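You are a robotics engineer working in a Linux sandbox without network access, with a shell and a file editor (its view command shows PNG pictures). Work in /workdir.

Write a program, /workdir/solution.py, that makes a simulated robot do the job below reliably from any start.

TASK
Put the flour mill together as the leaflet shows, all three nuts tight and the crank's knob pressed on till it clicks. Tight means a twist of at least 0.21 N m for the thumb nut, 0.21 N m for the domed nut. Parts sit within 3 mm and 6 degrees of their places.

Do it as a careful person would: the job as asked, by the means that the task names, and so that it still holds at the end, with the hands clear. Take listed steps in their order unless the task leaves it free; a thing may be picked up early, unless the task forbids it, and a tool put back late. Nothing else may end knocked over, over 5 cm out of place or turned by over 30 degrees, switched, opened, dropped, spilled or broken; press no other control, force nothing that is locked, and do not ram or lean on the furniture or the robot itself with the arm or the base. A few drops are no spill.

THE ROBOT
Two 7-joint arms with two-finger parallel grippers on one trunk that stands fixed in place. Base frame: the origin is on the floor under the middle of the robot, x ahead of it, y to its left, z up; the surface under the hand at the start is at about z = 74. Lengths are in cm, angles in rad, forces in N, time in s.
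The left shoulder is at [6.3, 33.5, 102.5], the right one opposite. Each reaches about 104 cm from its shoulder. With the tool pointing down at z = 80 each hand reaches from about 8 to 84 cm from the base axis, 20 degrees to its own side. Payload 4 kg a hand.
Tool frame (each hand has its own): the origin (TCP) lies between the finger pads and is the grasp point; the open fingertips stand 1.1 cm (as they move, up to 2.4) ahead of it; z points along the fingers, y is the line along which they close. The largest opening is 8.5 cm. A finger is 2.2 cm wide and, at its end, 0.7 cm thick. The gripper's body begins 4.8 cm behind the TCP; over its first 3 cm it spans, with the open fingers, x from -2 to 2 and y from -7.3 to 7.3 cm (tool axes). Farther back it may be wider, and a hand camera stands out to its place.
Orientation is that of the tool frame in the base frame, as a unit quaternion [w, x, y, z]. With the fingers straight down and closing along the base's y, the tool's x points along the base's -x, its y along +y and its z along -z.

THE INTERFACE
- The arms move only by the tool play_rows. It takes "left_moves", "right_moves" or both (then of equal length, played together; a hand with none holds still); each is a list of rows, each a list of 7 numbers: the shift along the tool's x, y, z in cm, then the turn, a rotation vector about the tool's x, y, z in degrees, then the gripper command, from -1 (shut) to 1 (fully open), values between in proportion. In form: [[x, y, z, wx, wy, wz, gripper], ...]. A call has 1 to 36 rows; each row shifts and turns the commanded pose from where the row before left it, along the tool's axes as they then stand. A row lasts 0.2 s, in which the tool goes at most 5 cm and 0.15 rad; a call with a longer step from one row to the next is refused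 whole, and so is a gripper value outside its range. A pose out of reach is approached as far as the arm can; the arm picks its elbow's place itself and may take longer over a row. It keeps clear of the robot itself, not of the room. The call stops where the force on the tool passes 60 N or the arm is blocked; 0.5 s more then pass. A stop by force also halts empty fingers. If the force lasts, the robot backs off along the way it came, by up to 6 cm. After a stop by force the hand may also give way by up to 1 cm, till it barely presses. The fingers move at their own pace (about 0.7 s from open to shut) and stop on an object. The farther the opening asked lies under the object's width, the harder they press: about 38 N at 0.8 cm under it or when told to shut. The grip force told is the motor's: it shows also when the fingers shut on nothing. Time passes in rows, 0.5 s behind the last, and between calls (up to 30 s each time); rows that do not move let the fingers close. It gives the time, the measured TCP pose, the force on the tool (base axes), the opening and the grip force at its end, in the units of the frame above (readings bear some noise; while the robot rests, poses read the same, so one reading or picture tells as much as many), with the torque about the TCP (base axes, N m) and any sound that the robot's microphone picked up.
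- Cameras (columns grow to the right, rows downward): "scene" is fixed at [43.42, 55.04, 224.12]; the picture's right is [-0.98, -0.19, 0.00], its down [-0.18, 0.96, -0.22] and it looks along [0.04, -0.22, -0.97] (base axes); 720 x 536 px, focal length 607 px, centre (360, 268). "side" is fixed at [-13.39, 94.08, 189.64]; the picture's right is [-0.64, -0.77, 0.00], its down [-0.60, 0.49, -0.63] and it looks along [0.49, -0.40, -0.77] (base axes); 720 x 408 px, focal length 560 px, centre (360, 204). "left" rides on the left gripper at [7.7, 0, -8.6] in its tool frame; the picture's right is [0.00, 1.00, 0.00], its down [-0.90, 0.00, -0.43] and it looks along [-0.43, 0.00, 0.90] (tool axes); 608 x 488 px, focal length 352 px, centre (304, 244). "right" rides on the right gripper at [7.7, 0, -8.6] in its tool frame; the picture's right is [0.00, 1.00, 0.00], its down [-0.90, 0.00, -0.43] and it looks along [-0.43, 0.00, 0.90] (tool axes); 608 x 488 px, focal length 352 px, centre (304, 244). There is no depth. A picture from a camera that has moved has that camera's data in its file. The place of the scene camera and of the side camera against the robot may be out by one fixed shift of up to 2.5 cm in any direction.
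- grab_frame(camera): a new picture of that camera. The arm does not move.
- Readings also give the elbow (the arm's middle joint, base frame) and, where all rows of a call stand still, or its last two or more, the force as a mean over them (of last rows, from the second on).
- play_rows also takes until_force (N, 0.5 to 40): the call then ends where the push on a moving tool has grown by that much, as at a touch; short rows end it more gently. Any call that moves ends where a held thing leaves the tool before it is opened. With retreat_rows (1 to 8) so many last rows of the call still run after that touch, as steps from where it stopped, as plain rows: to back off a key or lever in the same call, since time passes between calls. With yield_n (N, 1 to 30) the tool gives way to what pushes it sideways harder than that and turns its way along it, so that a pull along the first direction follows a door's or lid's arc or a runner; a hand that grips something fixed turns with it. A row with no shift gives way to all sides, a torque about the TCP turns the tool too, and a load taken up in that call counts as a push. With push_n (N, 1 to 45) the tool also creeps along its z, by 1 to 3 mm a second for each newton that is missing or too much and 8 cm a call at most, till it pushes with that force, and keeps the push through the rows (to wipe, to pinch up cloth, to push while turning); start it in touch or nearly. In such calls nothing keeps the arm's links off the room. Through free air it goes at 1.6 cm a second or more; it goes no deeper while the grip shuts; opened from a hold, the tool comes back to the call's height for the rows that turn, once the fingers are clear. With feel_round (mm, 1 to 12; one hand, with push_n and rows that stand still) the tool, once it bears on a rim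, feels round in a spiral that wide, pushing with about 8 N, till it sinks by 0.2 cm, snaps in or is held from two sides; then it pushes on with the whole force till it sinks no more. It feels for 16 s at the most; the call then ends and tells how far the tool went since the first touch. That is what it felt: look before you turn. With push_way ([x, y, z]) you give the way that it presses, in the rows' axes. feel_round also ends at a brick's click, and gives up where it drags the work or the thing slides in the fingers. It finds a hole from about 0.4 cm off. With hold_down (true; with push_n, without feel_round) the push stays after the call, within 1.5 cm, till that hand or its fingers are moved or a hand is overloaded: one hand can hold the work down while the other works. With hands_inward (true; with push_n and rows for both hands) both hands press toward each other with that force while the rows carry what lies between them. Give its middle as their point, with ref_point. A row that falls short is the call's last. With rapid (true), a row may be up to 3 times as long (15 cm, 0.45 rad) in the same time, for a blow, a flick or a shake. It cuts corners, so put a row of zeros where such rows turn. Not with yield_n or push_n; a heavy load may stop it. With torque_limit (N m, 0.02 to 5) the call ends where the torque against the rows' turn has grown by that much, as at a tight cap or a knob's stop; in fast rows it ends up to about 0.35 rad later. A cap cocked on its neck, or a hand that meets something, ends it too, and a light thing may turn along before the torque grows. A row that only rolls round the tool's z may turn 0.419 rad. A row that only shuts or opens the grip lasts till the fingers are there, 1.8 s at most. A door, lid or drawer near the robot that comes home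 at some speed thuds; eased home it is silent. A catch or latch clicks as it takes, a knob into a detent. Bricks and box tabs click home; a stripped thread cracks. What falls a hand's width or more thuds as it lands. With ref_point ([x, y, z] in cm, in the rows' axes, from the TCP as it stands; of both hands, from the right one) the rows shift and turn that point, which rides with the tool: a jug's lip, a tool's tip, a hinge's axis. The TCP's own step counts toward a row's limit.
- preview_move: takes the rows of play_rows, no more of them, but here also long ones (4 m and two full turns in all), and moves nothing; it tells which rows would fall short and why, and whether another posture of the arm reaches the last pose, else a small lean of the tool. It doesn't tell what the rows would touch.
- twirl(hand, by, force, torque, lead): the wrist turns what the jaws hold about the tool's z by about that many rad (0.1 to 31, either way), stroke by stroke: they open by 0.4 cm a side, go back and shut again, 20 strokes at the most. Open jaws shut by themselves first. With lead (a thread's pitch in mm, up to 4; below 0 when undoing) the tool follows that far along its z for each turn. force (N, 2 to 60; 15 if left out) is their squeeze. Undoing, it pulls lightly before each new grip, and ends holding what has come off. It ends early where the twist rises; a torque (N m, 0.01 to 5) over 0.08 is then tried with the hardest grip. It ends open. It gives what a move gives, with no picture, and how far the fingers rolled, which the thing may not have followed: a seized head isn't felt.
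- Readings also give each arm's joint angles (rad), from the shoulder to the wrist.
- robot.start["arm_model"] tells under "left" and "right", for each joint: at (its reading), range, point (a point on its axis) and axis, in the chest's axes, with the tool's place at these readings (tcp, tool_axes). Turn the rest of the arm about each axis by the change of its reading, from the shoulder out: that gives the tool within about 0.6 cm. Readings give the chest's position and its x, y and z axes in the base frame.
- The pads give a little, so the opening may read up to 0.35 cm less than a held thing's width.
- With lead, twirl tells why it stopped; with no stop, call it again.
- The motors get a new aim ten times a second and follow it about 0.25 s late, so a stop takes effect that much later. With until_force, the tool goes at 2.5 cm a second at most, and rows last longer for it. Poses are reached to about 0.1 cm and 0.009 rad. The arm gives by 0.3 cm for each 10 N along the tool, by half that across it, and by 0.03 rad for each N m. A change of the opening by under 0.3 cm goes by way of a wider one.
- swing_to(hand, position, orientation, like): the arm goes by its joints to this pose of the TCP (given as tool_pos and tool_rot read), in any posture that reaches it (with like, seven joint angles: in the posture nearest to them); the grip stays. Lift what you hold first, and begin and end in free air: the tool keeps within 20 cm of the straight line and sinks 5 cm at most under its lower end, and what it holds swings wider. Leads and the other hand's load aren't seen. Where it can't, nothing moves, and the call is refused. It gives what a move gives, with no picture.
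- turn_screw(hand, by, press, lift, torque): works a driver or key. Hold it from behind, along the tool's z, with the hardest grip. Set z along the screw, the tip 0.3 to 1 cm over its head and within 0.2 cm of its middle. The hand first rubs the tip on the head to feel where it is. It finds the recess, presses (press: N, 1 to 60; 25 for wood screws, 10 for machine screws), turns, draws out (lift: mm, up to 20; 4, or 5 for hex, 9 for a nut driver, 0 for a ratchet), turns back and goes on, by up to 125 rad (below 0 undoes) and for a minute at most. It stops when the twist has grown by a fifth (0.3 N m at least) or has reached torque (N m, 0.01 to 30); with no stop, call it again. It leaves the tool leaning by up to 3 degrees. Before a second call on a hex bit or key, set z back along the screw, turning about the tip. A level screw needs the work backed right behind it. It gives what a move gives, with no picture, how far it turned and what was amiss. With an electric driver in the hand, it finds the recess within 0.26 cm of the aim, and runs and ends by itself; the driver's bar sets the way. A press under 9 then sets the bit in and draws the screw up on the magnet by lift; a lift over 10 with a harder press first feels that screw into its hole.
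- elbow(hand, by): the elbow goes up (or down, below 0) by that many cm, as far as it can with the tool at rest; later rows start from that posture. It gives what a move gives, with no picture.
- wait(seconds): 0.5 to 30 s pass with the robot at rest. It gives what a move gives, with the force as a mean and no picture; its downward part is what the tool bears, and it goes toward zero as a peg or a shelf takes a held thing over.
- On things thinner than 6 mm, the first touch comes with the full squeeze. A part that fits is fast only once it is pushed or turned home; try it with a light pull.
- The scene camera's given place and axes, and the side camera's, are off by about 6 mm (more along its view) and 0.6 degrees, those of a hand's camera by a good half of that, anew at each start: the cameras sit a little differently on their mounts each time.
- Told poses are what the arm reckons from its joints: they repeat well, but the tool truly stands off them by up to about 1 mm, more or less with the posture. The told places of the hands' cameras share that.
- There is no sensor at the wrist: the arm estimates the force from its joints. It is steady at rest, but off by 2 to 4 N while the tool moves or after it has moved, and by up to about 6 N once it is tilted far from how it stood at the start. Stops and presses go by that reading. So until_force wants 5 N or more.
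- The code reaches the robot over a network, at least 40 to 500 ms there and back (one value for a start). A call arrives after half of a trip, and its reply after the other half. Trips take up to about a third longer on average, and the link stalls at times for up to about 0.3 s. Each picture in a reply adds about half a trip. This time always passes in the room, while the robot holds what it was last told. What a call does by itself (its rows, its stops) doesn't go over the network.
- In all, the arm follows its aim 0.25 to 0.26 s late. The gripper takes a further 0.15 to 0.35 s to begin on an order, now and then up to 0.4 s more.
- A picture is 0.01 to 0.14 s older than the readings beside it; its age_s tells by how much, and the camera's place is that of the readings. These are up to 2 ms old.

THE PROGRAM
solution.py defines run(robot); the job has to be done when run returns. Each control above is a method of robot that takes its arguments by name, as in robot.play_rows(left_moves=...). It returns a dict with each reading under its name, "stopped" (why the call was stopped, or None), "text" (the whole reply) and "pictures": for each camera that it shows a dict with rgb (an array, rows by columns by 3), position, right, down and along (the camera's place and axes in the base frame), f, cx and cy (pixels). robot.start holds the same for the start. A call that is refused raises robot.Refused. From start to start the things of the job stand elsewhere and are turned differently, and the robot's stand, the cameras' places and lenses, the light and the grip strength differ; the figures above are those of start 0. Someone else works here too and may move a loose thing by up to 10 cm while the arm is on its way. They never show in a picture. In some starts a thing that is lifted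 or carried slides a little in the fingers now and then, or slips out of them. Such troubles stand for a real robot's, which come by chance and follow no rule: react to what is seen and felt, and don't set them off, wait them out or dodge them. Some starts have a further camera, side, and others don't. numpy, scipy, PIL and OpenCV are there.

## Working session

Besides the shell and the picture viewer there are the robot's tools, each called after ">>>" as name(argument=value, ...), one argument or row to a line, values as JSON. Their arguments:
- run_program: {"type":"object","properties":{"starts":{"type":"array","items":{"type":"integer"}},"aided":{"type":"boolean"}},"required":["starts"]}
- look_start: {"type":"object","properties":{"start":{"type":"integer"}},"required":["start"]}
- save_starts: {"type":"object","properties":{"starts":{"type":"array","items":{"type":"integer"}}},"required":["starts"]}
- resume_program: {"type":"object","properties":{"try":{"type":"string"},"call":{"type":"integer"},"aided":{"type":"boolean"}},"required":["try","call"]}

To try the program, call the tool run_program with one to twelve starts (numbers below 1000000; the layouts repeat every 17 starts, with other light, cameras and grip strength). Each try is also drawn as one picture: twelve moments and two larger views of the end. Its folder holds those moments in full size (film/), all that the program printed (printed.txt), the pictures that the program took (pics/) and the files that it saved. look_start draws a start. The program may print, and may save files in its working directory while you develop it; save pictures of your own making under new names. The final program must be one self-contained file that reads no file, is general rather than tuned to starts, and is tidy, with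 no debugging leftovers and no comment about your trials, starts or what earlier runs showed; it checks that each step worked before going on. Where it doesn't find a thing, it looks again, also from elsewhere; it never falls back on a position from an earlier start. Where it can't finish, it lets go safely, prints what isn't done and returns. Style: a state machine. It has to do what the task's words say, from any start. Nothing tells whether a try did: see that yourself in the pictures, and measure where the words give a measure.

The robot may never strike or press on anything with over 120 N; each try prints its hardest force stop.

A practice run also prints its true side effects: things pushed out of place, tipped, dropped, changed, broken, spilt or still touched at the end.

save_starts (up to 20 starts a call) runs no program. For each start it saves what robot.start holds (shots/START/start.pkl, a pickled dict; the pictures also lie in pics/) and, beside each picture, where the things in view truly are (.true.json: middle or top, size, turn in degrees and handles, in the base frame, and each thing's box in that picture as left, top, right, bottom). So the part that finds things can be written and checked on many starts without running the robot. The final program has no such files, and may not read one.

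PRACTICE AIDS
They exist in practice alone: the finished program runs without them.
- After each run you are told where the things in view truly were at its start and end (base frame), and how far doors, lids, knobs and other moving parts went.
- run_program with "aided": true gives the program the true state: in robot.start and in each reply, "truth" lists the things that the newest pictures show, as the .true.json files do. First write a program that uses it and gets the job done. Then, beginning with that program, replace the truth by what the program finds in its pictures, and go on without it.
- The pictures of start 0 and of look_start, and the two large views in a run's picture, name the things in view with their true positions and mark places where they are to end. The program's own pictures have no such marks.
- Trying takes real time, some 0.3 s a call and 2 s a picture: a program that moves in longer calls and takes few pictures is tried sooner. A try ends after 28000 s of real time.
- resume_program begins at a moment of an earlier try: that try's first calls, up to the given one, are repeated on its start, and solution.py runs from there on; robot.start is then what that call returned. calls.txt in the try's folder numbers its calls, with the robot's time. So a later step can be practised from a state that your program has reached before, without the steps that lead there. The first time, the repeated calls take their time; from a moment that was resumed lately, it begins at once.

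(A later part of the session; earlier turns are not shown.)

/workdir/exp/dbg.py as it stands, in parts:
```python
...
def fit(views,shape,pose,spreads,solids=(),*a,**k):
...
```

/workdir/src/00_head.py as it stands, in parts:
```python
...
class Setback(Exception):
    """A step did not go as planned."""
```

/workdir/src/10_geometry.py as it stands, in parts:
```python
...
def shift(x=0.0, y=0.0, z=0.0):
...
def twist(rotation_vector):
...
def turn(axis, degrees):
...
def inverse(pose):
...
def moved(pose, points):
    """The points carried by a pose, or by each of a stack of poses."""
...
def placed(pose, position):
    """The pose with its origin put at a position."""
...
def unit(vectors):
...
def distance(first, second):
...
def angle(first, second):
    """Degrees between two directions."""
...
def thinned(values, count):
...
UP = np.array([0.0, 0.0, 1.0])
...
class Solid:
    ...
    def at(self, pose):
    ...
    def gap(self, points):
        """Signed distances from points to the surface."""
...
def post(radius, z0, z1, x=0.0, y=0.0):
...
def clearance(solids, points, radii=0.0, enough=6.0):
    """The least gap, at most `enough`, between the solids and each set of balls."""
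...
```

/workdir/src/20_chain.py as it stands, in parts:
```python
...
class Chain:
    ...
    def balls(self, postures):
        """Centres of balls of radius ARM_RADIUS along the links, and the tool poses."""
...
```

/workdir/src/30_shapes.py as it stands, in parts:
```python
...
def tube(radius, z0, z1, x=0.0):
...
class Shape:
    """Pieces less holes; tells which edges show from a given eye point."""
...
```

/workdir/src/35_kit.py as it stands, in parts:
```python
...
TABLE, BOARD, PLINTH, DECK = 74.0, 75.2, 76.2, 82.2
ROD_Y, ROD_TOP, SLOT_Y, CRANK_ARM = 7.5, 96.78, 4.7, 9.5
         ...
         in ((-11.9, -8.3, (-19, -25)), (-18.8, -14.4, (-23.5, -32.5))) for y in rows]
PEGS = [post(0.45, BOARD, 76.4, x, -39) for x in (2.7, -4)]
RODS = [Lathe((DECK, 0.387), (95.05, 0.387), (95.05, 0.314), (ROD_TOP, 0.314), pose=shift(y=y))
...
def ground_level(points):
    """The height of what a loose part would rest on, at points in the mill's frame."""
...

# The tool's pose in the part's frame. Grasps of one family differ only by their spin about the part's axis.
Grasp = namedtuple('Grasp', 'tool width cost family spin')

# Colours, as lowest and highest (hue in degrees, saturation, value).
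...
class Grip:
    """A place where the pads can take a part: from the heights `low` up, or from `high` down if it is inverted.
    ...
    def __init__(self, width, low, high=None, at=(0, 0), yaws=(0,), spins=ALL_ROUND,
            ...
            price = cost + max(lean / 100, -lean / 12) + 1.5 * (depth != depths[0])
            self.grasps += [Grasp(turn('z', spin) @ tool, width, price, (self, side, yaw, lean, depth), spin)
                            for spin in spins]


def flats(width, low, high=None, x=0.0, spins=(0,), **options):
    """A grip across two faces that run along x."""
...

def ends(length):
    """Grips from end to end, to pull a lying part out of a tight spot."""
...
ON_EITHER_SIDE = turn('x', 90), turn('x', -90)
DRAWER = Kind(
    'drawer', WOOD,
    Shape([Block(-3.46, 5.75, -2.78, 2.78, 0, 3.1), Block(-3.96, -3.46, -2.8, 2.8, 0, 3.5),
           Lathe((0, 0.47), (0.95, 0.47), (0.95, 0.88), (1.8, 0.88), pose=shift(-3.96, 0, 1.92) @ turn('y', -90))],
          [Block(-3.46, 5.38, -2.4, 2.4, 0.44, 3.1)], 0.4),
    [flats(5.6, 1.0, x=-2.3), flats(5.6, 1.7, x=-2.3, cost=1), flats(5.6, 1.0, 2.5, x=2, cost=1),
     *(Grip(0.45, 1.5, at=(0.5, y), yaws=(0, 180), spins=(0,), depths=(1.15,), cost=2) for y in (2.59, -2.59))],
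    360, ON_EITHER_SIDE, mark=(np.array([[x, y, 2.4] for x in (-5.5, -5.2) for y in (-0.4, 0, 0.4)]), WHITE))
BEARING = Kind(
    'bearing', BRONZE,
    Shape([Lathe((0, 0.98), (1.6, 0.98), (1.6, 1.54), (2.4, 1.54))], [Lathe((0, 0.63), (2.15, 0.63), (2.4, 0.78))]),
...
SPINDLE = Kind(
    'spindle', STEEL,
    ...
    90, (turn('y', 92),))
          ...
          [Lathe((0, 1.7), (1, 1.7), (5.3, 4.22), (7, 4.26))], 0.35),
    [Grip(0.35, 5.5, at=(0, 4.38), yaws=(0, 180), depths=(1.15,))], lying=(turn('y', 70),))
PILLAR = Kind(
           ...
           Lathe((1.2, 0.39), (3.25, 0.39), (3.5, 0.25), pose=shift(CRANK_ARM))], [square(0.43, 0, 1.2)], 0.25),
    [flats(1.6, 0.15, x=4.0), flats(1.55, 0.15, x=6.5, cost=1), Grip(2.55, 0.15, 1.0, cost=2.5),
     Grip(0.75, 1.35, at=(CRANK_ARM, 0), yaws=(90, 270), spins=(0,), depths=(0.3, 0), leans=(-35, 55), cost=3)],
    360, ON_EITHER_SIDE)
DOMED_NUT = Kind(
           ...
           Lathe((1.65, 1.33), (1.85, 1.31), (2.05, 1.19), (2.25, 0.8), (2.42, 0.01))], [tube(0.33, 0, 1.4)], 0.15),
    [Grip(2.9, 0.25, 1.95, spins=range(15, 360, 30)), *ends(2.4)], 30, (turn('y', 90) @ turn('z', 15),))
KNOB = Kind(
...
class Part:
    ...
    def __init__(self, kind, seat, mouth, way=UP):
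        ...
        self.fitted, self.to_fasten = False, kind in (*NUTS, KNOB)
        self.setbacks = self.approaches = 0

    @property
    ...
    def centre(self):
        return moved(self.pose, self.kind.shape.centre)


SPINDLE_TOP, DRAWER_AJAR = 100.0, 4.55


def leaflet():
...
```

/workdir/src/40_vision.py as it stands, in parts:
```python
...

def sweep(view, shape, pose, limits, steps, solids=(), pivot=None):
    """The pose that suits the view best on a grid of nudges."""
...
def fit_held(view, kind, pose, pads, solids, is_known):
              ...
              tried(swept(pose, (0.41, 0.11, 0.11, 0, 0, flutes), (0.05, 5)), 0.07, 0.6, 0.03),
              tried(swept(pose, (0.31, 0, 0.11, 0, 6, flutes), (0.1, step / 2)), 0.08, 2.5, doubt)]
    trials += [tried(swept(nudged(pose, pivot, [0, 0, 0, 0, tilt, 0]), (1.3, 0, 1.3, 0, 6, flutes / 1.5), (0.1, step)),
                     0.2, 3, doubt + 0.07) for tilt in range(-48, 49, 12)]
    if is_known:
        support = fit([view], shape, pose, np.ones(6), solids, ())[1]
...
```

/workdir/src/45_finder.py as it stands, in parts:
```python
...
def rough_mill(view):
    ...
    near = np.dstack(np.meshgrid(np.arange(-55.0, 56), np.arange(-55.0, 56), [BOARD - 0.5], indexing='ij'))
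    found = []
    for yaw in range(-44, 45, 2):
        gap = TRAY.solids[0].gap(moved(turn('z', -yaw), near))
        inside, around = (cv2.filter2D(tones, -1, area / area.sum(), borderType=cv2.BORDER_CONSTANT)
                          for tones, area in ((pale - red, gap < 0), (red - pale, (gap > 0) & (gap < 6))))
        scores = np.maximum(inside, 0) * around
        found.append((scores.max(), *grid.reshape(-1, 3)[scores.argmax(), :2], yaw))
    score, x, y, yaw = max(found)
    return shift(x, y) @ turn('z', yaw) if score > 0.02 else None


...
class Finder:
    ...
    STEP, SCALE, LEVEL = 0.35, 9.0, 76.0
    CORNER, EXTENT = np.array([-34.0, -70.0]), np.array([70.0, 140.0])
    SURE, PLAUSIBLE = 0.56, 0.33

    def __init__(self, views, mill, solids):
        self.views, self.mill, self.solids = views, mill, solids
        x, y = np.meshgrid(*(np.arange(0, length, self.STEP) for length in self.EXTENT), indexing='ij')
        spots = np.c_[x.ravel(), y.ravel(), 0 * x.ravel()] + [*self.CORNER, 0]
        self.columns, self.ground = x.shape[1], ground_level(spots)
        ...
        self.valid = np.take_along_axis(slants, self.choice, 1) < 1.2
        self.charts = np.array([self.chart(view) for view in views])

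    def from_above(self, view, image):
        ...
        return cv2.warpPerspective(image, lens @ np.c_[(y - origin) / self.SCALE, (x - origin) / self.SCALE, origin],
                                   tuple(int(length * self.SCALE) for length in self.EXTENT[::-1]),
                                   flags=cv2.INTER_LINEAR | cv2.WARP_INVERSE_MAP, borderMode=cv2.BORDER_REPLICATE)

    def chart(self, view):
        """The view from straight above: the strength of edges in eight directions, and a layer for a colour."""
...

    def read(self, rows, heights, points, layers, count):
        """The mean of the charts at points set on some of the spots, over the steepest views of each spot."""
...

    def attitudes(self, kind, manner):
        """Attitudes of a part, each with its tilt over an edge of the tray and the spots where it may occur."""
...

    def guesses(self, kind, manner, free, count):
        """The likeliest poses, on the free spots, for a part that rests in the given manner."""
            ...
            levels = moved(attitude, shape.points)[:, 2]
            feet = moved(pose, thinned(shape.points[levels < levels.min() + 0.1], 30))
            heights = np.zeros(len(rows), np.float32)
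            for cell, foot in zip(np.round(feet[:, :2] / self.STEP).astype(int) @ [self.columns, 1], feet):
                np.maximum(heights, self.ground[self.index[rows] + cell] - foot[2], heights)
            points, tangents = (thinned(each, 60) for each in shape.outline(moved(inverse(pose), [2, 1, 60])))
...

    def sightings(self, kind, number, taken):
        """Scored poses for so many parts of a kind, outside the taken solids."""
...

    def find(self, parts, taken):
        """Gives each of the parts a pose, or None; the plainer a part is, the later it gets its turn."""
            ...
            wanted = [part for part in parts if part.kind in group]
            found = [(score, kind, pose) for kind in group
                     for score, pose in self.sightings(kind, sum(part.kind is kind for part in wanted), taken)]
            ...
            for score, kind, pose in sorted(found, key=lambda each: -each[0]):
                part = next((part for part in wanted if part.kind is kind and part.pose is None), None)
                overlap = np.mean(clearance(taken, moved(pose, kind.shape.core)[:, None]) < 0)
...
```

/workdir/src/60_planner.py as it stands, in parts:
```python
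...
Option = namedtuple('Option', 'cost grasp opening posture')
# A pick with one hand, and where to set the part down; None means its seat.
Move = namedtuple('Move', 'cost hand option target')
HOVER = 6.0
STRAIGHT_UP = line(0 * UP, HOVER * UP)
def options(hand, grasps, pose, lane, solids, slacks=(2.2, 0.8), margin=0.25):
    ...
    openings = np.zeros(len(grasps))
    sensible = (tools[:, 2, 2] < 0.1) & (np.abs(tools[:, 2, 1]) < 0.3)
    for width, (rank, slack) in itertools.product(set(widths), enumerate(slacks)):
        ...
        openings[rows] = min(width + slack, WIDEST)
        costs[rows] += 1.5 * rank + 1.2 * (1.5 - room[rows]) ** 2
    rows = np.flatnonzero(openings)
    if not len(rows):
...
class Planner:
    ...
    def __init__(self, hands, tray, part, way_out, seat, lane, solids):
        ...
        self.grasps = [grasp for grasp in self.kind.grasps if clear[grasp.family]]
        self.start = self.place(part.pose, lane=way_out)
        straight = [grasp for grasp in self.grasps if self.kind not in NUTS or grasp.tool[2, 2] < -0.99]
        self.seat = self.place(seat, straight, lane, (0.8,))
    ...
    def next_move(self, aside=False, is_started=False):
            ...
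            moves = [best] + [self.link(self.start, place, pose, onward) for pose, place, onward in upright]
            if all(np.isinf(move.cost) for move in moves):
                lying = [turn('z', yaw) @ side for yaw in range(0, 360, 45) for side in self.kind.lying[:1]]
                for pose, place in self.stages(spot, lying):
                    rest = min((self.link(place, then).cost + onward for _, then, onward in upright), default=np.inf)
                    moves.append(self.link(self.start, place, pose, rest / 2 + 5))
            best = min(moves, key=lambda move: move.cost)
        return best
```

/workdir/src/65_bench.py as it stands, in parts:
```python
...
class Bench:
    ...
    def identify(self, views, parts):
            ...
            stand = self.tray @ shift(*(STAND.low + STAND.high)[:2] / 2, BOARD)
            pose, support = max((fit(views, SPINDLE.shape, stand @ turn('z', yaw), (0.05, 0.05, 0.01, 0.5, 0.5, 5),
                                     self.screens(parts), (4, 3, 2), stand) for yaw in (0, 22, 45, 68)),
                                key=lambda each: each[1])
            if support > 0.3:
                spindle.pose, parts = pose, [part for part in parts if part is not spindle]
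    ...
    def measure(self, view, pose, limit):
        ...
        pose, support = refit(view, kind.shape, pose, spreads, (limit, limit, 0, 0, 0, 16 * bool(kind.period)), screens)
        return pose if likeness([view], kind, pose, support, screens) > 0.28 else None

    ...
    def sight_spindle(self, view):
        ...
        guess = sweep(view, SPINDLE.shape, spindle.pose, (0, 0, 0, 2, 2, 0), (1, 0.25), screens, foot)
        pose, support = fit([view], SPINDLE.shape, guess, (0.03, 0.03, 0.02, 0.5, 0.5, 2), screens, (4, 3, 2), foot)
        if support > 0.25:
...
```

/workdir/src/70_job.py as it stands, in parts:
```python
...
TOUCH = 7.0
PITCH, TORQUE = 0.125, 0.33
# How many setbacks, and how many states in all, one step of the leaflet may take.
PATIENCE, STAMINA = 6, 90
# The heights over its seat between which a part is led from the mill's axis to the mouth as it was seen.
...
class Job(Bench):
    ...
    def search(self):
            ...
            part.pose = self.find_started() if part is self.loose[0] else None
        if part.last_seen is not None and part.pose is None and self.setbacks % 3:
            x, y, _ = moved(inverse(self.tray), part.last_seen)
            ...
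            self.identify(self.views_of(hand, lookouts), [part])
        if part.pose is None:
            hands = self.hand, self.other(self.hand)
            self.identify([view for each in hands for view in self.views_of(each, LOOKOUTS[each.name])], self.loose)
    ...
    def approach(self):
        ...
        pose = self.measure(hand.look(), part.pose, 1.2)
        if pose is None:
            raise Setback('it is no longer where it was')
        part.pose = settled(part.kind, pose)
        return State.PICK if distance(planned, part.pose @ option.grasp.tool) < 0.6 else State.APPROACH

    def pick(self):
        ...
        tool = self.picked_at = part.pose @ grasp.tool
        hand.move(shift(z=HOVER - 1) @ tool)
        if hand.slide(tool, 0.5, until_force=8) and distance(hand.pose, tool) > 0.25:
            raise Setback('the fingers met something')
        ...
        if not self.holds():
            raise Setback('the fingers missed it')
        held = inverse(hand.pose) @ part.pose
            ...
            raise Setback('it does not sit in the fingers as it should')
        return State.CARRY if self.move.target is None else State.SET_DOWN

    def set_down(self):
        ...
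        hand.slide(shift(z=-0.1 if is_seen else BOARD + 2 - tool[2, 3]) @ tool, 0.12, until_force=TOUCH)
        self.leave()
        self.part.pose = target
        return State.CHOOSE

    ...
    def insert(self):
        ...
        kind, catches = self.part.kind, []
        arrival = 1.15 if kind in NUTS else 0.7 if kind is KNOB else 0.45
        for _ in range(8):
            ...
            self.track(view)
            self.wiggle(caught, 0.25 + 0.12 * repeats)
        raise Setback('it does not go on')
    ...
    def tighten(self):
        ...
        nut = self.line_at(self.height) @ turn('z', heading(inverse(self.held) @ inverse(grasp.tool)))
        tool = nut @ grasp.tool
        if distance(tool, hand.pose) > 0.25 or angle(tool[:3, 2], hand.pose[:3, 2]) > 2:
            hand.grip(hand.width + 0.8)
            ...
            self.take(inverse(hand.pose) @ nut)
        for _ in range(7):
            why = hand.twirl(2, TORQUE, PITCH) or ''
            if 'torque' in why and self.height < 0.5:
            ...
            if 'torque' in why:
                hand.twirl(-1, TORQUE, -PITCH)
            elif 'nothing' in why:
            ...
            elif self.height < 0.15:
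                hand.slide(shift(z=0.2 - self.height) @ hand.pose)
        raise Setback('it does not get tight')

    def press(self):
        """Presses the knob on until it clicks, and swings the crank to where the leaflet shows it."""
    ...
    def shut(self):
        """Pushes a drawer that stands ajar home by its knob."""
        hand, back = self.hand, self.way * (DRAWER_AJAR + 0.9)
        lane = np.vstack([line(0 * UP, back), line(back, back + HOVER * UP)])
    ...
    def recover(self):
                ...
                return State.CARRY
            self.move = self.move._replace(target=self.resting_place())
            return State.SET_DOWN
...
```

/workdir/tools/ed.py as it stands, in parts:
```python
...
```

```bash
cd /workdir && export OMP_NUM_THREADS=1 OPENBLAS_NUM_THREADS=1 && cat > tools/t2.py <<'EOF'
import sys; sys.path.insert(0,'/workdir/tools')
from find2 import *
from t1 import fits
import off
b,V=survey_of('runs/012_start27'); S=pickle.load(open(sorted(glob.glob('runs/012_start27/s0*.pkl'))[0],'rb'))
for p,q in zip(b.parts,S['poses']): p.pose=q
print([moved(inverse(b.mill),p.pose[:3,3]) for p in b.parts if p.kind is PILLAR])
dn=b.the(DOMED_NUT); taken=[s for p in b.parts if p is not dn for s in p.solids]
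F=Finder(V,b.mill,b.screens(b.parts))
for sc,p in F.sightings(DOMED_NUT,1,taken):
    if sc>.2: print(round(sc,2),moved(inverse(b.mill)@p,DOMED_NUT.shape.centre),round(angle(p[:3,2],UP)))
sh=DOMED_NUT.shape; flip=dn.pose@shift(*sh.centre)@turn('x',180)@shift(*-sh.centre)
vs=sorted([v for v in V if v.shows(dn.centre[None])[0]],key=lambda v:np.linalg.norm(v.eye-dn.centre))[:3]+[lv('runs/012_start27/v129.pkl')]
p,s=fit(vs,sh,flip,(.3,.3,.3,8,8,10),(),(6,4,3,2,2)); print(s,angle(p[:3,2],UP),moved(p,sh.centre))
ims=[overlay(v,[(sh,p,())],250) for v in vs]
peg=Shape([tube(.4,BOARD,77.7)])
for n in (100,103):
    v=lv(f'runs/012_start30/v{n}.pkl'); ims+=[overlay(v,[(peg,v.d['mill']@shift(2.7,y),())],250) for y in (-24.7,-31.4)]
show(ims,4)
EOF
python tools/t2.py
```

```text
[array([  2.705, -24.416,  75.2  ]), array([  2.749, -31.295,  75.2  ])]
0.4 [ 12.921 -27.66   75.215] 0
0.22 [ 8.654 36.618 75.943] 27
0.33 [ 13.328 -27.853  75.208] 180
0.23 [-22.937 -43.179  75.21 ] 180
0.29631029896376965 176.72123301739654 [61.179  4.99  74.842]
```

View /workdir/v/a.png

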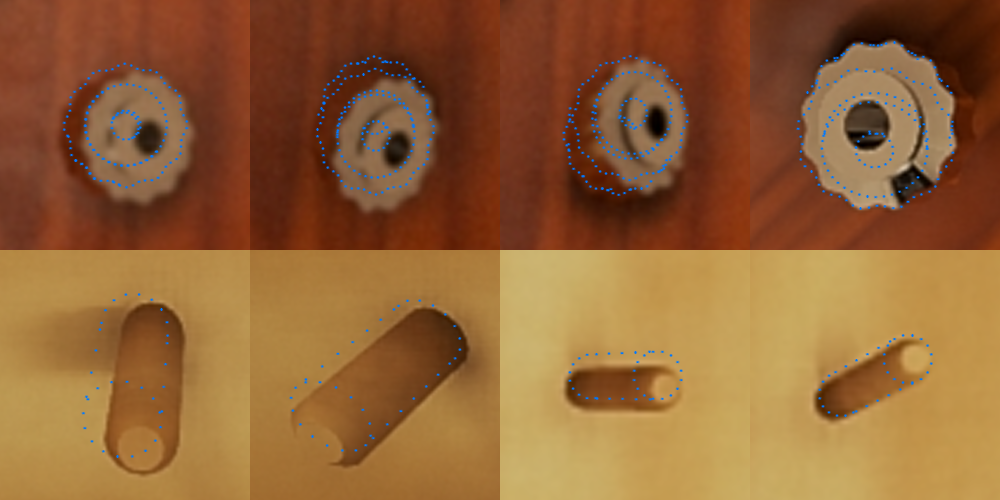

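```bash
cd /workdir && export OMP_NUM_THREADS=1 OPENBLAS_NUM_THREADS=1 && cat > /tmp/e1.py <<'EOF'
exec(open('tools/ed.py').read())
f='src/45_finder.py'
edit(f,
("CORNER, EXTENT = np.array([-34.0, -70.0]), np.array([70.0, 140.0])\n    SURE, PLAUSIBLE = 0.56, 0.33\n",
"""CORNER, EXTENT = np.array([-34.0, -70.0]), np.array([70.0, 140.0])
    SURE, PLAUSIBLE = 0.56, 0.33
    # For each manner of resting, how much it is believed, and how far a fit may shift and turn the part.
    MANNERS = {'upright': (1.0, (0.3, 0.3, 0.05, 1, 1, 10)), 'leaning': (0.9, (0.3, 0.3, 0.2, 4, 4, 10)),
               'lying': (0.9, (0.3, 0.3, 0.05, 1, 1, 10)), 'inverted': (0.9, (0.3, 0.3, 0.05, 1, 1, 10)),
               'tumbled': (0.8, (0.4, 0.4, 0.3, 6, 6, 10))}
"""),
("        self.charts = np.array([self.chart(view) for view in views])\n",
"""        self.charts = np.zeros((len(views), *(self.EXTENT * self.SCALE).astype(int), 9), np.uint8)
        for chart, view in zip(self.charts, views):
            self.draw(chart, view)
"""),
("""                                   tuple(int(length * self.SCALE) for length in self.EXTENT[::-1]),
                                   flags=cv2.INTER_LINEAR | cv2.WARP_INVERSE_MAP, borderMode=cv2.BORDER_REPLICATE)""",
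"""                                   self.charts.shape[2:0:-1], flags=cv2.INTER_LINEAR | cv2.WARP_INVERSE_MAP,
                                   borderMode=cv2.BORDER_REPLICATE)"""))
between(f,"    def chart(self, view):","    def read(",'''    def draw(self, chart, view):
        """Charts the view from straight above: the strength of edges in eight directions; layer 8 is for a colour."""
        grain = grain_of(self.from_above(view, view.image), 3.5)
        for layer, double in enumerate(np.arange(8) * np.pi / 4):
            strength = np.maximum(grain @ np.float32([np.cos(double), np.sin(double)]), 0) ** 2
            chart[..., layer] = cv2.blur(cv2.dilate((255 * strength).astype(np.uint8), np.ones((3, 3))), (3, 3))

''')
between(f,"    def attitudes(","        found = []\n        for axis, sign",'''    def relief(self, solids):
        """The ground with the solids standing on it."""
        ground, spots = self.ground.copy(), moved(self.mill, self.spots) * [1, 1, 0]
        for solid in solids:
            rows = np.flatnonzero(self.around(solid.pose[:3, 3], solid.bulk))
            levels = solid.pose[2, 3] + np.arange(-solid.bulk, solid.bulk, 0.2)
            tops = (levels * (solid.gap(spots[rows, None] + levels[:, None] * UP) < 0.1)).max(1)
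            ground[self.index[rows]] = np.maximum(ground[self.index[rows]], tops)
        return ground

    def around(self, place, radius):
        return np.linalg.norm((self.spots - moved(inverse(self.mill), place))[:, :2], axis=1) < radius

    def attitudes(self, kind, manner):
        """Attitudes of a part, each with its tilt over an edge of the tray and the spots where it may occur."""
        def spins(period):
            count = 1 + int(np.radians(period) * kind.shape.size / 1.4)
            return [turn('z', period * each / count) for each in range(count)]

        if manner == 'tumbled':
            axes, sweep_of_tilt = ('xy', 350) if kind.period > 90 else ('y', 180)
            return [(spin @ turn(axis, tilt), np.eye(4), True) for axis in axes for spin in spins(360)
                    for tilt in range(0, sweep_of_tilt // (1 + kind.reversible) + 1, 10)]
        if manner != 'leaning':
            found = {'upright': spins(kind.period),
                     'lying': [spin @ side for side in kind.lying for spin in spins(180 if kind.reversible else 360)],
                     'inverted': [spin @ turn('x', 180) for spin in spins(kind.period) if not kind.reversible]}
            return [(attitude, np.eye(4), True) for attitude in found[manner]]
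''')
edit(f,
("def guesses(self, kind, manner, free, count):","def guesses(self, kind, manner, free, ground, count):"),
("            feet = moved(pose, thinned(shape.points[levels < levels.min() + 0.1], 30))\n",
"""            feet = moved(pose, thinned(shape.points, 80) if manner == 'tumbled'
                         else thinned(shape.points[levels < levels.min() + 0.1], 30))
"""),
("np.maximum(heights, self.ground[self.index","np.maximum(heights, ground[self.index"))
between(f,"    def sightings(","    def find(",'''    def sightings(self, parts, taken):
        """Scored poses for parts of one kind, outside the taken solids.

        Tumbled attitudes are tried last, round where a part was lost and round the best of the doubtful poses.
        """
        kind, screens = parts[0].kind, self.solids + taken
        for chart, view in zip(self.charts, self.views):
            chart[..., 8] = self.from_above(view, view.coloured(kind.colour))
        rows = np.flatnonzero(self.valid[:, 0])
        body = np.float32(thinned(kind.shape.core, 16) - kind.shape.centre * [1, 1, 0])
        free, ground, found = np.zeros(len(self.spots), bool), self.ground, []
        free[rows] = self.read(rows, self.spots[rows, 2], body, 8, 3) > 0.02
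        free[free] = clearance(taken, moved(self.mill, self.spots[free] + UP)[:, None]) > 0.6
        for manner, (belief, spreads) in self.MANNERS.items():
            found.sort(key=lambda each: -each[0])
            sure = [pose for score, pose in found if score > self.SURE]
            is_settled = sure and (len(parts) == 1 or any(distance(sure[0], each) > 3 for each in sure))
            if is_settled and (kind.shape.size > 8 or manner == 'tumbled'):
                break
            if manner == 'tumbled':
                areas = [self.around(moved(pose, kind.shape.centre), 2.5) for _, pose in found[:4 * len(parts)]]
                areas += [self.around(part.last_seen, 15) for part in parts if part.last_seen is not None]
                free, ground = np.any(areas or [free], 0), self.relief(taken + [peg.at(self.mill) for peg in PEGS])
            for guess in self.guesses(kind, manner, free, ground, 16 if manner == 'tumbled' else 2 * len(parts) + 2):
                centre = moved(inverse(self.mill) @ guess, kind.shape.centre)
                row = np.abs(self.spots - centre)[:, :2].sum(1).argmin()
                views = [self.views[each] for each in self.choice[row][self.valid[row]]]
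                if views:
                    reaches = (7, 5, 4, 3, 2) if manner == 'tumbled' else (4, 3, 2)
                    pose, support = fit(views, kind.shape, guess, spreads, screens, reaches)
                    found.append((belief * likeness(views, kind, pose, support, screens), pose))
        return found

''')
between(f,"            found = [(score, kind, pose) for kind in group","                part = next(",'''            found = []
            for kind in group:
                alike = [part for part in wanted if part.kind is kind]
                for score, pose in self.sightings(alike, taken):
                    doubts = sum(part.doubts(pose) for part in alike)
                    found.append((score * 0.75 ** doubts, score, kind, pose))
            for part in wanted:
                part.pose = None
            for _, score, kind, pose in sorted(found, key=lambda each: -each[0]):
''')
f='src/35_kit.py'
edit(f,
("PEGS = [post(0.45, BOARD, 76.4, x, -39) for x in (2.7, -4)]",
"PEGS = [post(0.45, BOARD, top, x, y)\n        for x, y, top in ((2.7, -39, 76.4), (-4, -39, 76.4), (2.7, -24.4, 77.7), (2.7, -31.3, 77.7))]"),
("""part's axis.
Grasp = namedtuple('Grasp', 'tool width cost family spin')""","""part's axis.
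# The line of closing may slope by up to the sine `slope`.
Grasp = namedtuple('Grasp', 'tool width cost family spin slope')"""),
("""            self.grasps += [Grasp(turn('z', spin) @ tool, width, price, (self, side, yaw, lean, depth), spin)
                            for spin in spins]""","""            self.grasps += [Grasp(turn('z', spin) @ tool, width, price, (self, side, yaw, lean, depth), spin,
                                  0.3 if len(spins) > 2 else 0.75) for spin in spins]"""),
("def ends(length):",'''def faces(thickness, low, x):
    """A grip across the top and the bottom of a part that lies on its side."""
    return flats(thickness, low, -low, x, leans=(0, 15), cost=1, frame=shift(z=thickness / 2) @ turn('x', -90))


def ends(length):'''),
("[flats(5.6, 1.0, x=-2.3), flats(5.6, 1.7, x=-2.3, cost=1), flats(5.6, 1.0, 2.5, x=2, cost=1),",
 "[flats(5.6, 1.0, 2.2, -2.3), flats(5.6, 1.7, x=-2.3, cost=1), flats(5.6, 1.0, 2.5, 2, cost=1), faces(3.1, 1, 0),"),
("    360, ON_EITHER_SIDE, mark=(np.array(","    360, (turn('y', 90), *ON_EITHER_SIDE),\n    mark=(np.array("),
("[Grip(0.35, 5.5, at=(0, 4.38), yaws=(0, 180), depths=(1.15,))], lying=(turn('y', 70),))",
 "[Grip(0.35, 5.5, at=(0, 4.38), yaws=(0, 180), depths=(1.15,)),\n     Grip(5.8, -0.3, 2.1, leans=(55, 70, 85), depths=(1.15,), cost=3)], lying=(turn('y', 70),))"),
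("""    [flats(1.6, 0.15, x=4.0), flats(1.55, 0.15, x=6.5, cost=1), Grip(2.55, 0.15, 1.0, cost=2.5),
     Grip(0.75, 1.35, at=(CRANK_ARM, 0), yaws=(90, 270), spins=(0,), depths=(0.3, 0), leans=(-35, 55), cost=3)],
    360, ON_EITHER_SIDE)""",
"""    [flats(1.6, 0.15, x=4.0), flats(1.55, 0.15, x=6.5, cost=1), flats(2.55, 0.15, cost=2.5),
     flats(1.55, -0.6, 1.8, 6.8, leans=(85,), cost=3), faces(1.2, 0.1, 4.5)],
    360, (*ON_EITHER_SIDE, turn('y', 192)))"""),
("30, (turn('y', 90) @ turn('z', 15),))","30,\n    (turn('y', 90) @ turn('z', 15), turn('y', 158), turn('y', 158) @ turn('z', 15)))"),
("        self.setbacks = self.approaches = 0\n","        self.missed_at, self.failed_grasps = [], []\n"),
("        return moved(self.pose, self.kind.shape.centre)\n",'''        return moved(self.pose, self.kind.shape.centre)

    def doubts(self, pose):
        """How often the part was expected at this pose and was not there."""
        return sum(np.abs(pose - each).max() < 0.6 for each in self.missed_at)
'''))
EOF
python /tmp/e1.py && cat > tools/t2.py <<'EOF'
import sys; sys.path.insert(0,'/workdir/tools')
from find2 import *
import off
for d in sys.argv[1:]:
  b,V=survey_of('runs/'+d); S=pickle.load(open(sorted(glob.glob(f'runs/{d}/s0*.pkl'))[0],'rb'))
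  for p,q in zip(b.parts,S['poses']): p.pose=q
  dn=b.the(DOMED_NUT); taken=[s for p in b.parts if p is not dn for s in p.solids]
  F=Finder(V,b.mill,b.screens(b.parts)); t0=time.time()
  R=sorted(F.sightings([dn],taken),key=lambda x:-x[0])[:4]
  print(d,f'{time.time()-t0:.0f}s',resource.getrusage(0).ru_maxrss//1024,*[f'{sc:.2f} d{np.linalg.norm(moved(p,DOMED_NUT.shape.centre)-dn.centre):.1f} t{angle(p[:3,2],UP):.0f} |' for sc,p in R],flush=True); del F,V
EOF
python tools/t2.py 012_start{27,1,17,19,24,25} > /tmp/a.txt & python tools/t2.py 012_start{26,29,3,30,32,33} > /tmp/b.txt; wait; cat /tmp/a.txt /tmp/b.txt
```

```text
012_start27 5s 447 0.49 d0.3 t29 | 0.47 d0.2 t149 | 0.46 d0.1 t157 | 0.46 d0.2 t157 |
012_start1 5s 457 0.37 d0.0 t0 | 0.35 d0.2 t6 | 0.33 d0.2 t6 | 0.29 d0.1 t180 |
012_start17 5s 457 0.51 d0.0 t0 | 0.49 d0.2 t6 | 0.45 d0.3 t6 | 0.44 d0.2 t3 |
012_start19 5s 457 0.50 d0.0 t0 | 0.42 d0.2 t6 | 0.40 d0.2 t6 | 0.36 d0.3 t15 |
012_start24 5s 457 0.47 d0.0 t0 | 0.42 d0.3 t8 | 0.42 d0.3 t8 | 0.32 d0.1 t180 |
012_start25 5s 457 0.55 d0.0 t0 | 0.46 d0.2 t5 | 0.45 d0.2 t4 | 0.32 d0.1 t158 |
012_start26 6s 419 0.42 d0.0 t0 | 0.39 d0.3 t3 | 0.39 d0.3 t4 | 0.29 d0.0 t180 |
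012_start29 5s 432 0.55 d0.0 t0 | 0.49 d0.1 t6 | 0.44 d0.1 t4 | 0.44 d0.1 t3 |
012_start3 5s 455 0.41 d0.0 t7 | 0.39 d0.2 t0 | 0.33 d0.5 t160 | 0.33 d0.2 t158 |
012_start30 5s 455 0.50 d0.0 t0 | 0.44 d0.1 t7 | 0.42 d0.2 t18 | 0.37 d0.7 t31 |Traceback (most recent call last):
  File "/workdir/tools/t2.py", line 5, in <module>
    b,V=survey_of('runs/'+d); S=pickle.load(open(sorted(glob.glob(f'runs/{d}/s0*.pkl'))[0],'rb'))
                                                 ~~~~~~~~~~~~~~~~~~~~~~~~~~~~~~~~~~~~~~^^^
IndexError: list index out of range
```

```bash
cd /workdir && export OMP_NUM_THREADS=1 OPENBLAS_NUM_THREADS=1 && cat > /tmp/e2.py <<'EOF'
exec(open('tools/ed.py').read())
f='src/60_planner.py'
edit(f,
("""# A pick with one hand, and where to set the part down; None means its seat.
Move = namedtuple('Move', 'cost hand option target')
""","""# A pick with one hand, where to set the part down (None means its seat), and whether it is to topple there.
Move = namedtuple('Move', 'cost hand option target topples', defaults=[False])
# Attitudes from which a part falls upright.
TOPPLING = turn('x', 45), turn('x', -45), turn('y', -60)
"""),
("(np.abs(tools[:, 2, 1]) < 0.3)","(np.abs(tools[:, 2, 1]) < [grasp.slope for grasp in grasps])"),
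("        costs[rows] += 1.5 * rank + 1.2 * (1.5 - room[rows]) ** 2\n",
"""        beside = clearance(solids, moved(tools[rows], balls[pads, :3]) + 0.4 * UP, balls[pads, 3], 0.5)
        costs[rows] += 1.5 * rank + 1.2 * (1.5 - room[rows]) ** 2 + 8 * (0.5 - beside)
"""),
("        self.start = self.place(part.pose, lane=way_out)\n",
"""        failures = [sum(np.abs(part.pose @ grasp.tool - tool).max() < 0.45 for tool in part.failed_grasps)
                    for grasp in self.grasps]
        self.start = self.place(part.pose, [grasp._replace(cost=grasp.cost + 3 * count ** 2)
                                            for grasp, count in zip(self.grasps, failures)], way_out)
"""),
("            best = min(moves, key=lambda move: move.cost)\n        return best",
"""            if all(np.isinf(move.cost) for move in moves):
                tipped = [turn('z', yaw) @ tip for yaw in range(0, 360, 45) for tip in TOPPLING]
                moves += [self.link(self.start, place, pose, 5)._replace(topples=True)
                          for pose, place in self.stages(spot, tipped)]
            best = min(moves, key=lambda move: move.cost)
        return best"""))
f='src/40_vision.py'
edit(f,("def sweep(view,",'''def fit_square(views, shape, pose, spreads, solids, pivot=None):
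    """Like fit, for a round part with a square that may stand at any turn."""
    trials = [fit(views, shape, pose @ turn('z', yaw), spreads, solids, (4, 3, 2), pivot)
              for yaw in (0, 18, -18, 36, -36)]
    return trials[np.argmax([support - 0.025 * bool(rank) for rank, (_, support) in enumerate(trials)])]


def sweep(view,'''))
f='src/65_bench.py'
between(f,"            pose, support = max((fit(views, SPINDLE","            if support > 0.3:",
"""            pose, support = fit_square(views, SPINDLE.shape, stand, (0.05, 0.05, 0.01, 0.5, 0.5, 5),
                                       self.screens(parts), stand)
""")
edit(f,
("        return pose if likeness([view], kind, pose, support, screens) > 0.28",
"""        if kind.period == 90:
            pose, support = fit_square([view], kind.shape, pose, spreads, screens)
        return pose if likeness([view], kind, pose, support, screens) > 0.28"""),
("fit([view], SPINDLE.shape, guess, (0.03, 0.03, 0.02, 0.5, 0.5, 2), screens, (4, 3, 2), foot)",
 "fit_square([view], SPINDLE.shape, guess, (0.03, 0.03, 0.02, 0.5, 0.5, 3), screens, foot)"))
f='src/40_vision.py'
edit(f,("""              tried(swept(pose, (0.31, 0, 0.11, 0, 6, flutes), (0.1, step / 2)), 0.08, 2.5, doubt)]
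""","""              tried(swept(pose, (0.31, 0, 0.11, 0, 6, flutes), (0.1, step / 2)), 0.08, 2.5, doubt)]
    trials += [tried(swept(pose @ shift(z=-drop), (0.21, 0, 0.51, 0, 2, 0), (0.1, 1)), 0.2, 1, doubt + 0.02)
               for drop in np.arange(1, shape.high[2] / 3)]
"""))
f='src/70_job.py'
edit(f,
("PITCH, TORQUE = 0.125, 0.33\n","""PITCH = 0.125
# A nut is tightened as far as the grip allows, in N m for each N of it, but to within these limits.
TORQUE_PER_GRIP, TORQUES = 0.0135, (0.25, 0.42)
"""),
("PATIENCE, STAMINA = 6, 90","PATIENCE, STAMINA = 9, 140"),
("""        if part.last_seen is not None and part.pose is None and self.setbacks % 3:""","""        if part.last_seen is not None and part.pose is None:"""),
("""        if part.pose is None:
            hands =""","""        if part.pose is None or part.doubts(part.pose) % 2:
            hands ="""),
("""        if pose is None:
            raise Setback('it is no longer where it was')""","""        if pose is None:
            part.missed_at.append(part.pose)
            raise Setback('it is no longer where it was')"""),
("State.PICK if distance(planned, part.pose @ option.grasp.tool) < 0.6 else","State.PICK if np.abs(planned - part.pose @ option.grasp.tool).max() < 0.45 else"),
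("""        hand.move(shift(z=HOVER - 1) @ tool)
""","""        part.failed_grasps.append(tool)
        hand.move(shift(z=HOVER - 1) @ tool)
"""),
("""            raise Setback('the fingers missed it')""","""            part.missed_at.append(part.pose)
            raise Setback('the fingers missed it')"""),
("""        return State.CARRY if self.move.target is None else State.SET_DOWN""","""        part.failed_grasps.pop()
        return State.CARRY if self.move.target is None else State.SET_DOWN"""),
("""        self.leave()
        self.part.pose = target
        return State.CHOOSE""","""        if self.move.topples:
            self.let_go()
            hand.slide(hand.pose @ shift(z=-3), 0.5, until_force=10)
        self.leave()
        self.part.pose = target
        return State.SEARCH if self.move.topples else State.CHOOSE"""),
("arrival = 1.15 if kind in NUTS else","arrival = 1.15 if kind in (*NUTS, DRAWER) else"),
("            self.wiggle(caught, 0.25","            self.wiggle(max(each for each in catches if each < caught + 0.3), 0.25"),
("""        tool = nut @ grasp.tool
""","""        tool, torque = nut @ grasp.tool, float(np.clip(TORQUE_PER_GRIP * hand.read('grip_force'), *TORQUES))
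"""),
("hand.twirl(2, TORQUE, PITCH)","hand.twirl(2, torque, PITCH)"),("hand.twirl(-1, TORQUE, -PITCH)","hand.twirl(-1, torque, -PITCH)"),
("""                hand.slide(shift(z=0.2 - self.height) @ hand.pose)
""","""                hand.slide(shift(z=0.2 - self.height) @ hand.pose)
            if stint > 3:
                torque = max(0.85 * torque, TORQUES[0])
"""),
("        for _ in range(7):\n            why","        for stint in range(8):\n            why"),
("self.way * (DRAWER_AJAR + 0.9)","self.way * (DRAWER_AJAR + 1.7)"),
("self.move._replace(target=self.resting_place())","self.move._replace(target=self.resting_place(), topples=False)"))
EOF
python /tmp/e2.py && grep -B1 -A1 twirl runs/012_start1/log.txt | sed -E "s/\{'by[^}]*\}//; s/ +/ /g" | cut -c1-150 | head -9; cat > tools/t3.py <<'EOF'
# domed nut boss test + spindle yaw test
import sys; sys.path.insert(0,'/workdir/tools')
from find2 import *
from t1 import fits
BOSS=Shape([tube(0.93,0,0.02)],[tube(0.37,0,0.02)],0.1)
BOSS=Shape([tube(0.93,0,0.1)],[tube(0.37,0,0.1)],0.1)
sh=DOMED_NUT.shape
for d in sys.argv[1:]:
  b,V=survey_of('runs/'+d); S=pickle.load(open(sorted(glob.glob(f'runs/{d}/s0*.pkl'))[0],'rb'))
  for p,q in zip(b.parts,S['poses']): p.pose=q
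  dn=b.the(DOMED_NUT); b.identify(V,[dn]); p=dn.pose
  if p[2,2]>0: p=p@shift(*sh.centre)@turn('x',180)@shift(*-sh.centre)
  vs=sorted([v for v in V if v.shows(dn.centre[None],b.screens([dn]))[0]],key=lambda v:angle(v.eye-dn.centre,-p[:3,2]))[:4]
  g=[sweep(v,BOSS,p,(.5,.5,0,0,0,0),(.1,1)) for v in vs]
  print(d,round(angle(dn.pose[:3,2],UP)),np.round([fit(vs,BOSS,q,(.2,.2,.2,3,3,1),(),(4,3,2))[1] for q in g],2),flush=True)
EOF
python tools/t3.py 012_start{27,1,17,19,24,25} > /tmp/a.txt & python tools/t3.py 012_start{26,29,3,30,33} > /tmp/b.txt; wait; cat /tmp/a.txt /tmp/b.txt
```

```text
TIGHTEN thumb nut cpu 128 
 #450 1026s l twirl [-0.12 7.45 98.05] F [ 0 0 -1] w 4.01 part [-0.09 7.44 95.48] {'fingers rolled': 12.566, 'strokes': 5}
 #451 1086s l twirl [-0.03 7.47 97.83] F [-1 0 -2] w 3.91 part [-0.02 7.48 95.26] {'fingers rolled': 12.566, 'strokes': 5}
 #452 1147s l twirl [ 0.05 7.45 97.7 ] F [-1 1 -1] w 3.91 part [ 0.06 7.49 95.13] {'fingers rolled': 12.566, 'strokes': 5}
 #453 1148s l play_2 [ 0.05 7.45 97.7 ] F [-1 1 -1] w 3.91 part [ 0.06 7.49 95.13] 
 #454 1170s l twirl [-0. 7.47 97.73] F [ 1 0 -1] w 3.91 part [-0.06 7.52 95.16] the twist at the wrist rose to the torque asked for {'fingers rolled':
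RELEASE thumb nut cpu 129 
--
 likeness 0.75
012_start27 29 [0.59 0.59 0.59 0.59]
012_start1 0 [0.34 0.36 0.35 0.34]
012_start17 0 [0.31 0.36 0.36 0.36]
012_start19 0 [0.26 0.26 0.27 0.33]
012_start24 0 [0.33 0.38 0.33 0.3 ]
012_start25 0 [0.33 0.4  0.41 0.38]
012_start26 0 [0.32 0.28 0.32 0.28]
012_start29 0 [0.25 0.25 0.33 0.33]
012_start3 7 [0.31 0.29 0.32 0.28]
012_start30 0 [0.32 0.33 0.29]
012_start33 0 [0.34 0.29 0.32 0.31]
```

```bash
cd /workdir && export OMP_NUM_THREADS=1 OPENBLAS_NUM_THREADS=1 && cat > tools/t4.py <<'EOF'
import sys; sys.path.insert(0,'/workdir/tools')
from find2 import *
d='runs/012_start17'; S=pickle.load(open([f for f in sorted(glob.glob(d+'/s0*.pkl')) if int(f[-8:-4])<112][-1],'rb'))
b=Bench.__new__(Bench); b.parts=leaflet(); b.held=b.part=None; b.unseen=[]; b.tray,b.mill=S['tray'],S['mill']
for p,q in zip(b.parts,S['poses']): p.pose=q
p=b.parts[1]; p.pose=None; p.last_seen=moved(b.mill,[-2,17,88]); V=[lv(f'{d}/v{n:03d}.pkl') for n in (30,31,32,33)]
t0=time.time(); R=sorted(Finder(V,b.tray,b.screens(b.parts)).sightings([p],[s for q in b.parts for s in q.solids]),key=lambda x:-x[0])[:6]
print(f'{time.time()-t0:.0f}s',*[f'{sc:.2f} {moved(inverse(b.mill)@q,p.kind.shape.centre).round(1)} t{angle(q[:3,2],UP):.0f} |' for sc,q in R])
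EOF
cat > tools/sim2.py <<'EOF'
"""dry run of re-orientation from odd attitudes"""
from sim import *
C=[(CRANK,'x',90),(CRANK,'x',-90),(CRANK,'y',192),(DRAWER,'x',90),(DRAWER,'x',180),(DRAWER,'y',90),(DRAWER,'y',53),(DRAWER,'x',30),(HOPPER,'x',180),(HOPPER,'y',70),(DOMED_NUT,'y',157),(THUMB_NUT,'y',180),(LOWER_STONE,'y',180),(BEARING,'y',180),(SPINDLE,'y',92),(PILLAR,'y',90),(CASE,'y',90),(BUSH,'y',180)]
rng=np.random.default_rng(ARGS[0])
for kind,ax,t in C:
    R,j=setup(ARGS[0]); p=j.the(kind)
    for q in j.parts[:j.parts.index(p)]: j.part=q; q.pose=j.home; q.fitted=True
    while 1:
        P=turn('z',rng.uniform(0,360))@turn(ax,t)@shift(*-kind.shape.centre); x,y=rng.uniform(-18,15),rng.uniform(-35,30); P=shift(x,y)@P
        pts=moved(P,kind.shape.points); P=j.mill@shift(z=(ground_level(pts)-pts[:,2]).max())@P
        if clearance(j.solids(p),moved(P,kind.shape.points)+.7*UP)>.6 and P[2,3]<82: break
    p.pose=P; o=''; state=State.APPROACH; j.part=p; t0=time.time(); j.hand=j.left
    for _ in range(30):
        R.state=state.name.lower()
        if state is State.SEARCH: c=p.centre; a=p.pose; u=twist(unit(np.cross(a[:3,2],UP))*np.radians(angle(a[:3,2],UP)))@a; p.pose=placed(u,[*a[:2,3],BOARD]); state=State.APPROACH; continue
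        try: state=getattr(j,R.state)()
        except Setback as e: o+=f' !!{R.state}: {e}'; break
        if state is State.CARRY and j.part is p: break
        if state is State.PICK: m=j.move; o+=f" {'' if j.part is p else j.part.kind.name[:4]+'*'}{m.hand.name[0]}{m.option.grasp.family[3]}/w{m.option.grasp.width}>"+('seat' if m.target is None else f"{angle(m.target[:3,2],UP):.0f}"+'T'*m.topples)
    print(kind.name[:8],ax,t,f'({x:.0f},{y:.0f}) {time.time()-t0:.0f}s',o,*R.notes,flush=True)
EOF
(python tools/t4.py; python tools/find2.py 012 30; python tools/sim2.py 9) > /tmp/a.txt 2>&1 & python tools/sim2.py 13 > /tmp/b.txt 2>&1; wait; cat /tmp/a.txt; echo; cat /tmp/b.txt
```

```text
95s 0.49 [-5.9 18.1 80.9] t53 | 0.38 [-6.2 18.2 80.7] t120 | 0.33 [-7.3 18.2 77. ] t0 | 0.32 [-7.6 18.1 77. ] t179 | 0.20 [ 4.5 39.3 75.7] t180 | 0.18 [ 7.2 44.5 77.2] t22 |
30 46s 447 MB  domed nut(0) knob(0)
crank x 90 (6,24) 0s  !!approach: no grasp suits it
crank x -90 (6,-17) 10s  l15/w1.2>60T l25/w1.6>seat
crank y 192 (12,11) 0s  !!approach: no grasp suits it
drawer x 90 (14,-26) 1s  !!approach: no grasp suits it
drawer x 180 (2,-18) 9s  r70/w5.6>60T l15/w5.6>seat
drawer y 90 (-11,12) 10s  l55/w5.6>0 thum*l15/w2.75>0 l15/w5.6>seat
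drawer y 53 (-18,-10) 9s  l0/w5.6>0 thum*l15/w2.75>0 l15/w5.6>seat
drawer x 30 (9,-11) 10s  l0/w5.6>0 thum*l15/w2.75>0 l15/w5.6>seat
hopper x 180 (14,-21) 7s  r70/w5.8>70 l25/w0.35>0 l55/w0.35>seat
hopper y 70 (1,15) 2s  l0/w0.35>0 l35/w0.35>seat
domed nu y 157 (-4,26) 4s  l55/w2.9>90 l55/w2.9>0 l0/w2.9>seat
thumb nu y 180 (10,-5) 1s  !!approach: no grasp suits it
lower mi y 180 (-12,-1) 8s  r35/w4.75>90 l70/w4.75>0 l55/w4.75>seat
bearing y 180 (14,9) 28s  !!approach: no grasp suits it
spindle y 92 (-5,-24) 16s  dome*l55/w2.9>45T dome*l35/w2.9>0 thum*l15/w2.75>0 l15/w1.18>seat
pillar y 90 (-15,14) 2s  l55/w2.0>0 l15/w2.0>seat
stone ca y 90 (-6,29) 2s  l70/w5.9>0 l70/w5.9>seat
bush y 180 (4,19) 6s  l55/w2.8>90 l55/w2.8>0 l15/w2.8>seat

crank x 90 (-15,27) 7s  l15/w1.2>60T l0/w1.6>seat
crank x -90 (-18,24) 7s  l0/w1.2>60T l0/w1.6>seat
crank y 192 (-9,18) 0s  !!approach: no grasp suits it
drawer x 90 (-4,18) 7s  l0/w3.1>45T l0/w5.6>seat
drawer x 180 (-2,-27) 29s  pill*l0/w2.0>0 r15/w5.6>90 l35/w0.45>0 l0/w5.6>seat hit-0.2:drawe:pick
drawer y 90 (7,13) 0s  !!approach: no grasp suits it
drawer y 53 (-6,-18) 3s  l35/w5.6>0 l0/w5.6>seat
drawer x 30 (-15,1) 4s  r35/w5.6>0 l0/w5.6>seat
hopper x 180 (14,11) 5s  l55/w5.8>70 l55/w0.35>0 l35/w0.35>seat
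hopper y 70 (-2,23) 2s  l15/w0.35>0 l35/w0.35>seat
domed nu y 157 (-12,-0) 4s  r55/w2.9>90 l55/w2.9>0 l0/w2.9>seat
thumb nu y 180 (3,-13) 55s  cran*l0/w1.6>0 !!approach: no grasp suits it
lower mi y 180 (-4,29) 9s  l35/w4.75>90 l70/w4.75>0 r55/w4.75>seat
bearing y 180 (-14,-8) 12s  r70/w3.1>68 l55/w3.1>0 l0/w3.1>seat
spindle y 92 (-0,-17) 20s  cran*l0/w1.6>0 thum*l0/w2.75>0 pill*l0/w2.0>0 bush*l0/w2.8>0 bush*l0/w2.8>0 !!approach: no grasp suits it
pillar y 90 (12,-29) 5s  l70/w2.0>0 l0/w2.0>seat
stone ca y 90 (-15,6) 5s  l0/w5.4>90 l35/w5.9>0 l-35/w5.9>seat
bush y 180 (-1,-35) 8s  l55/w2.8>90 l55/w2.8>0 l15/w2.8>seat
```

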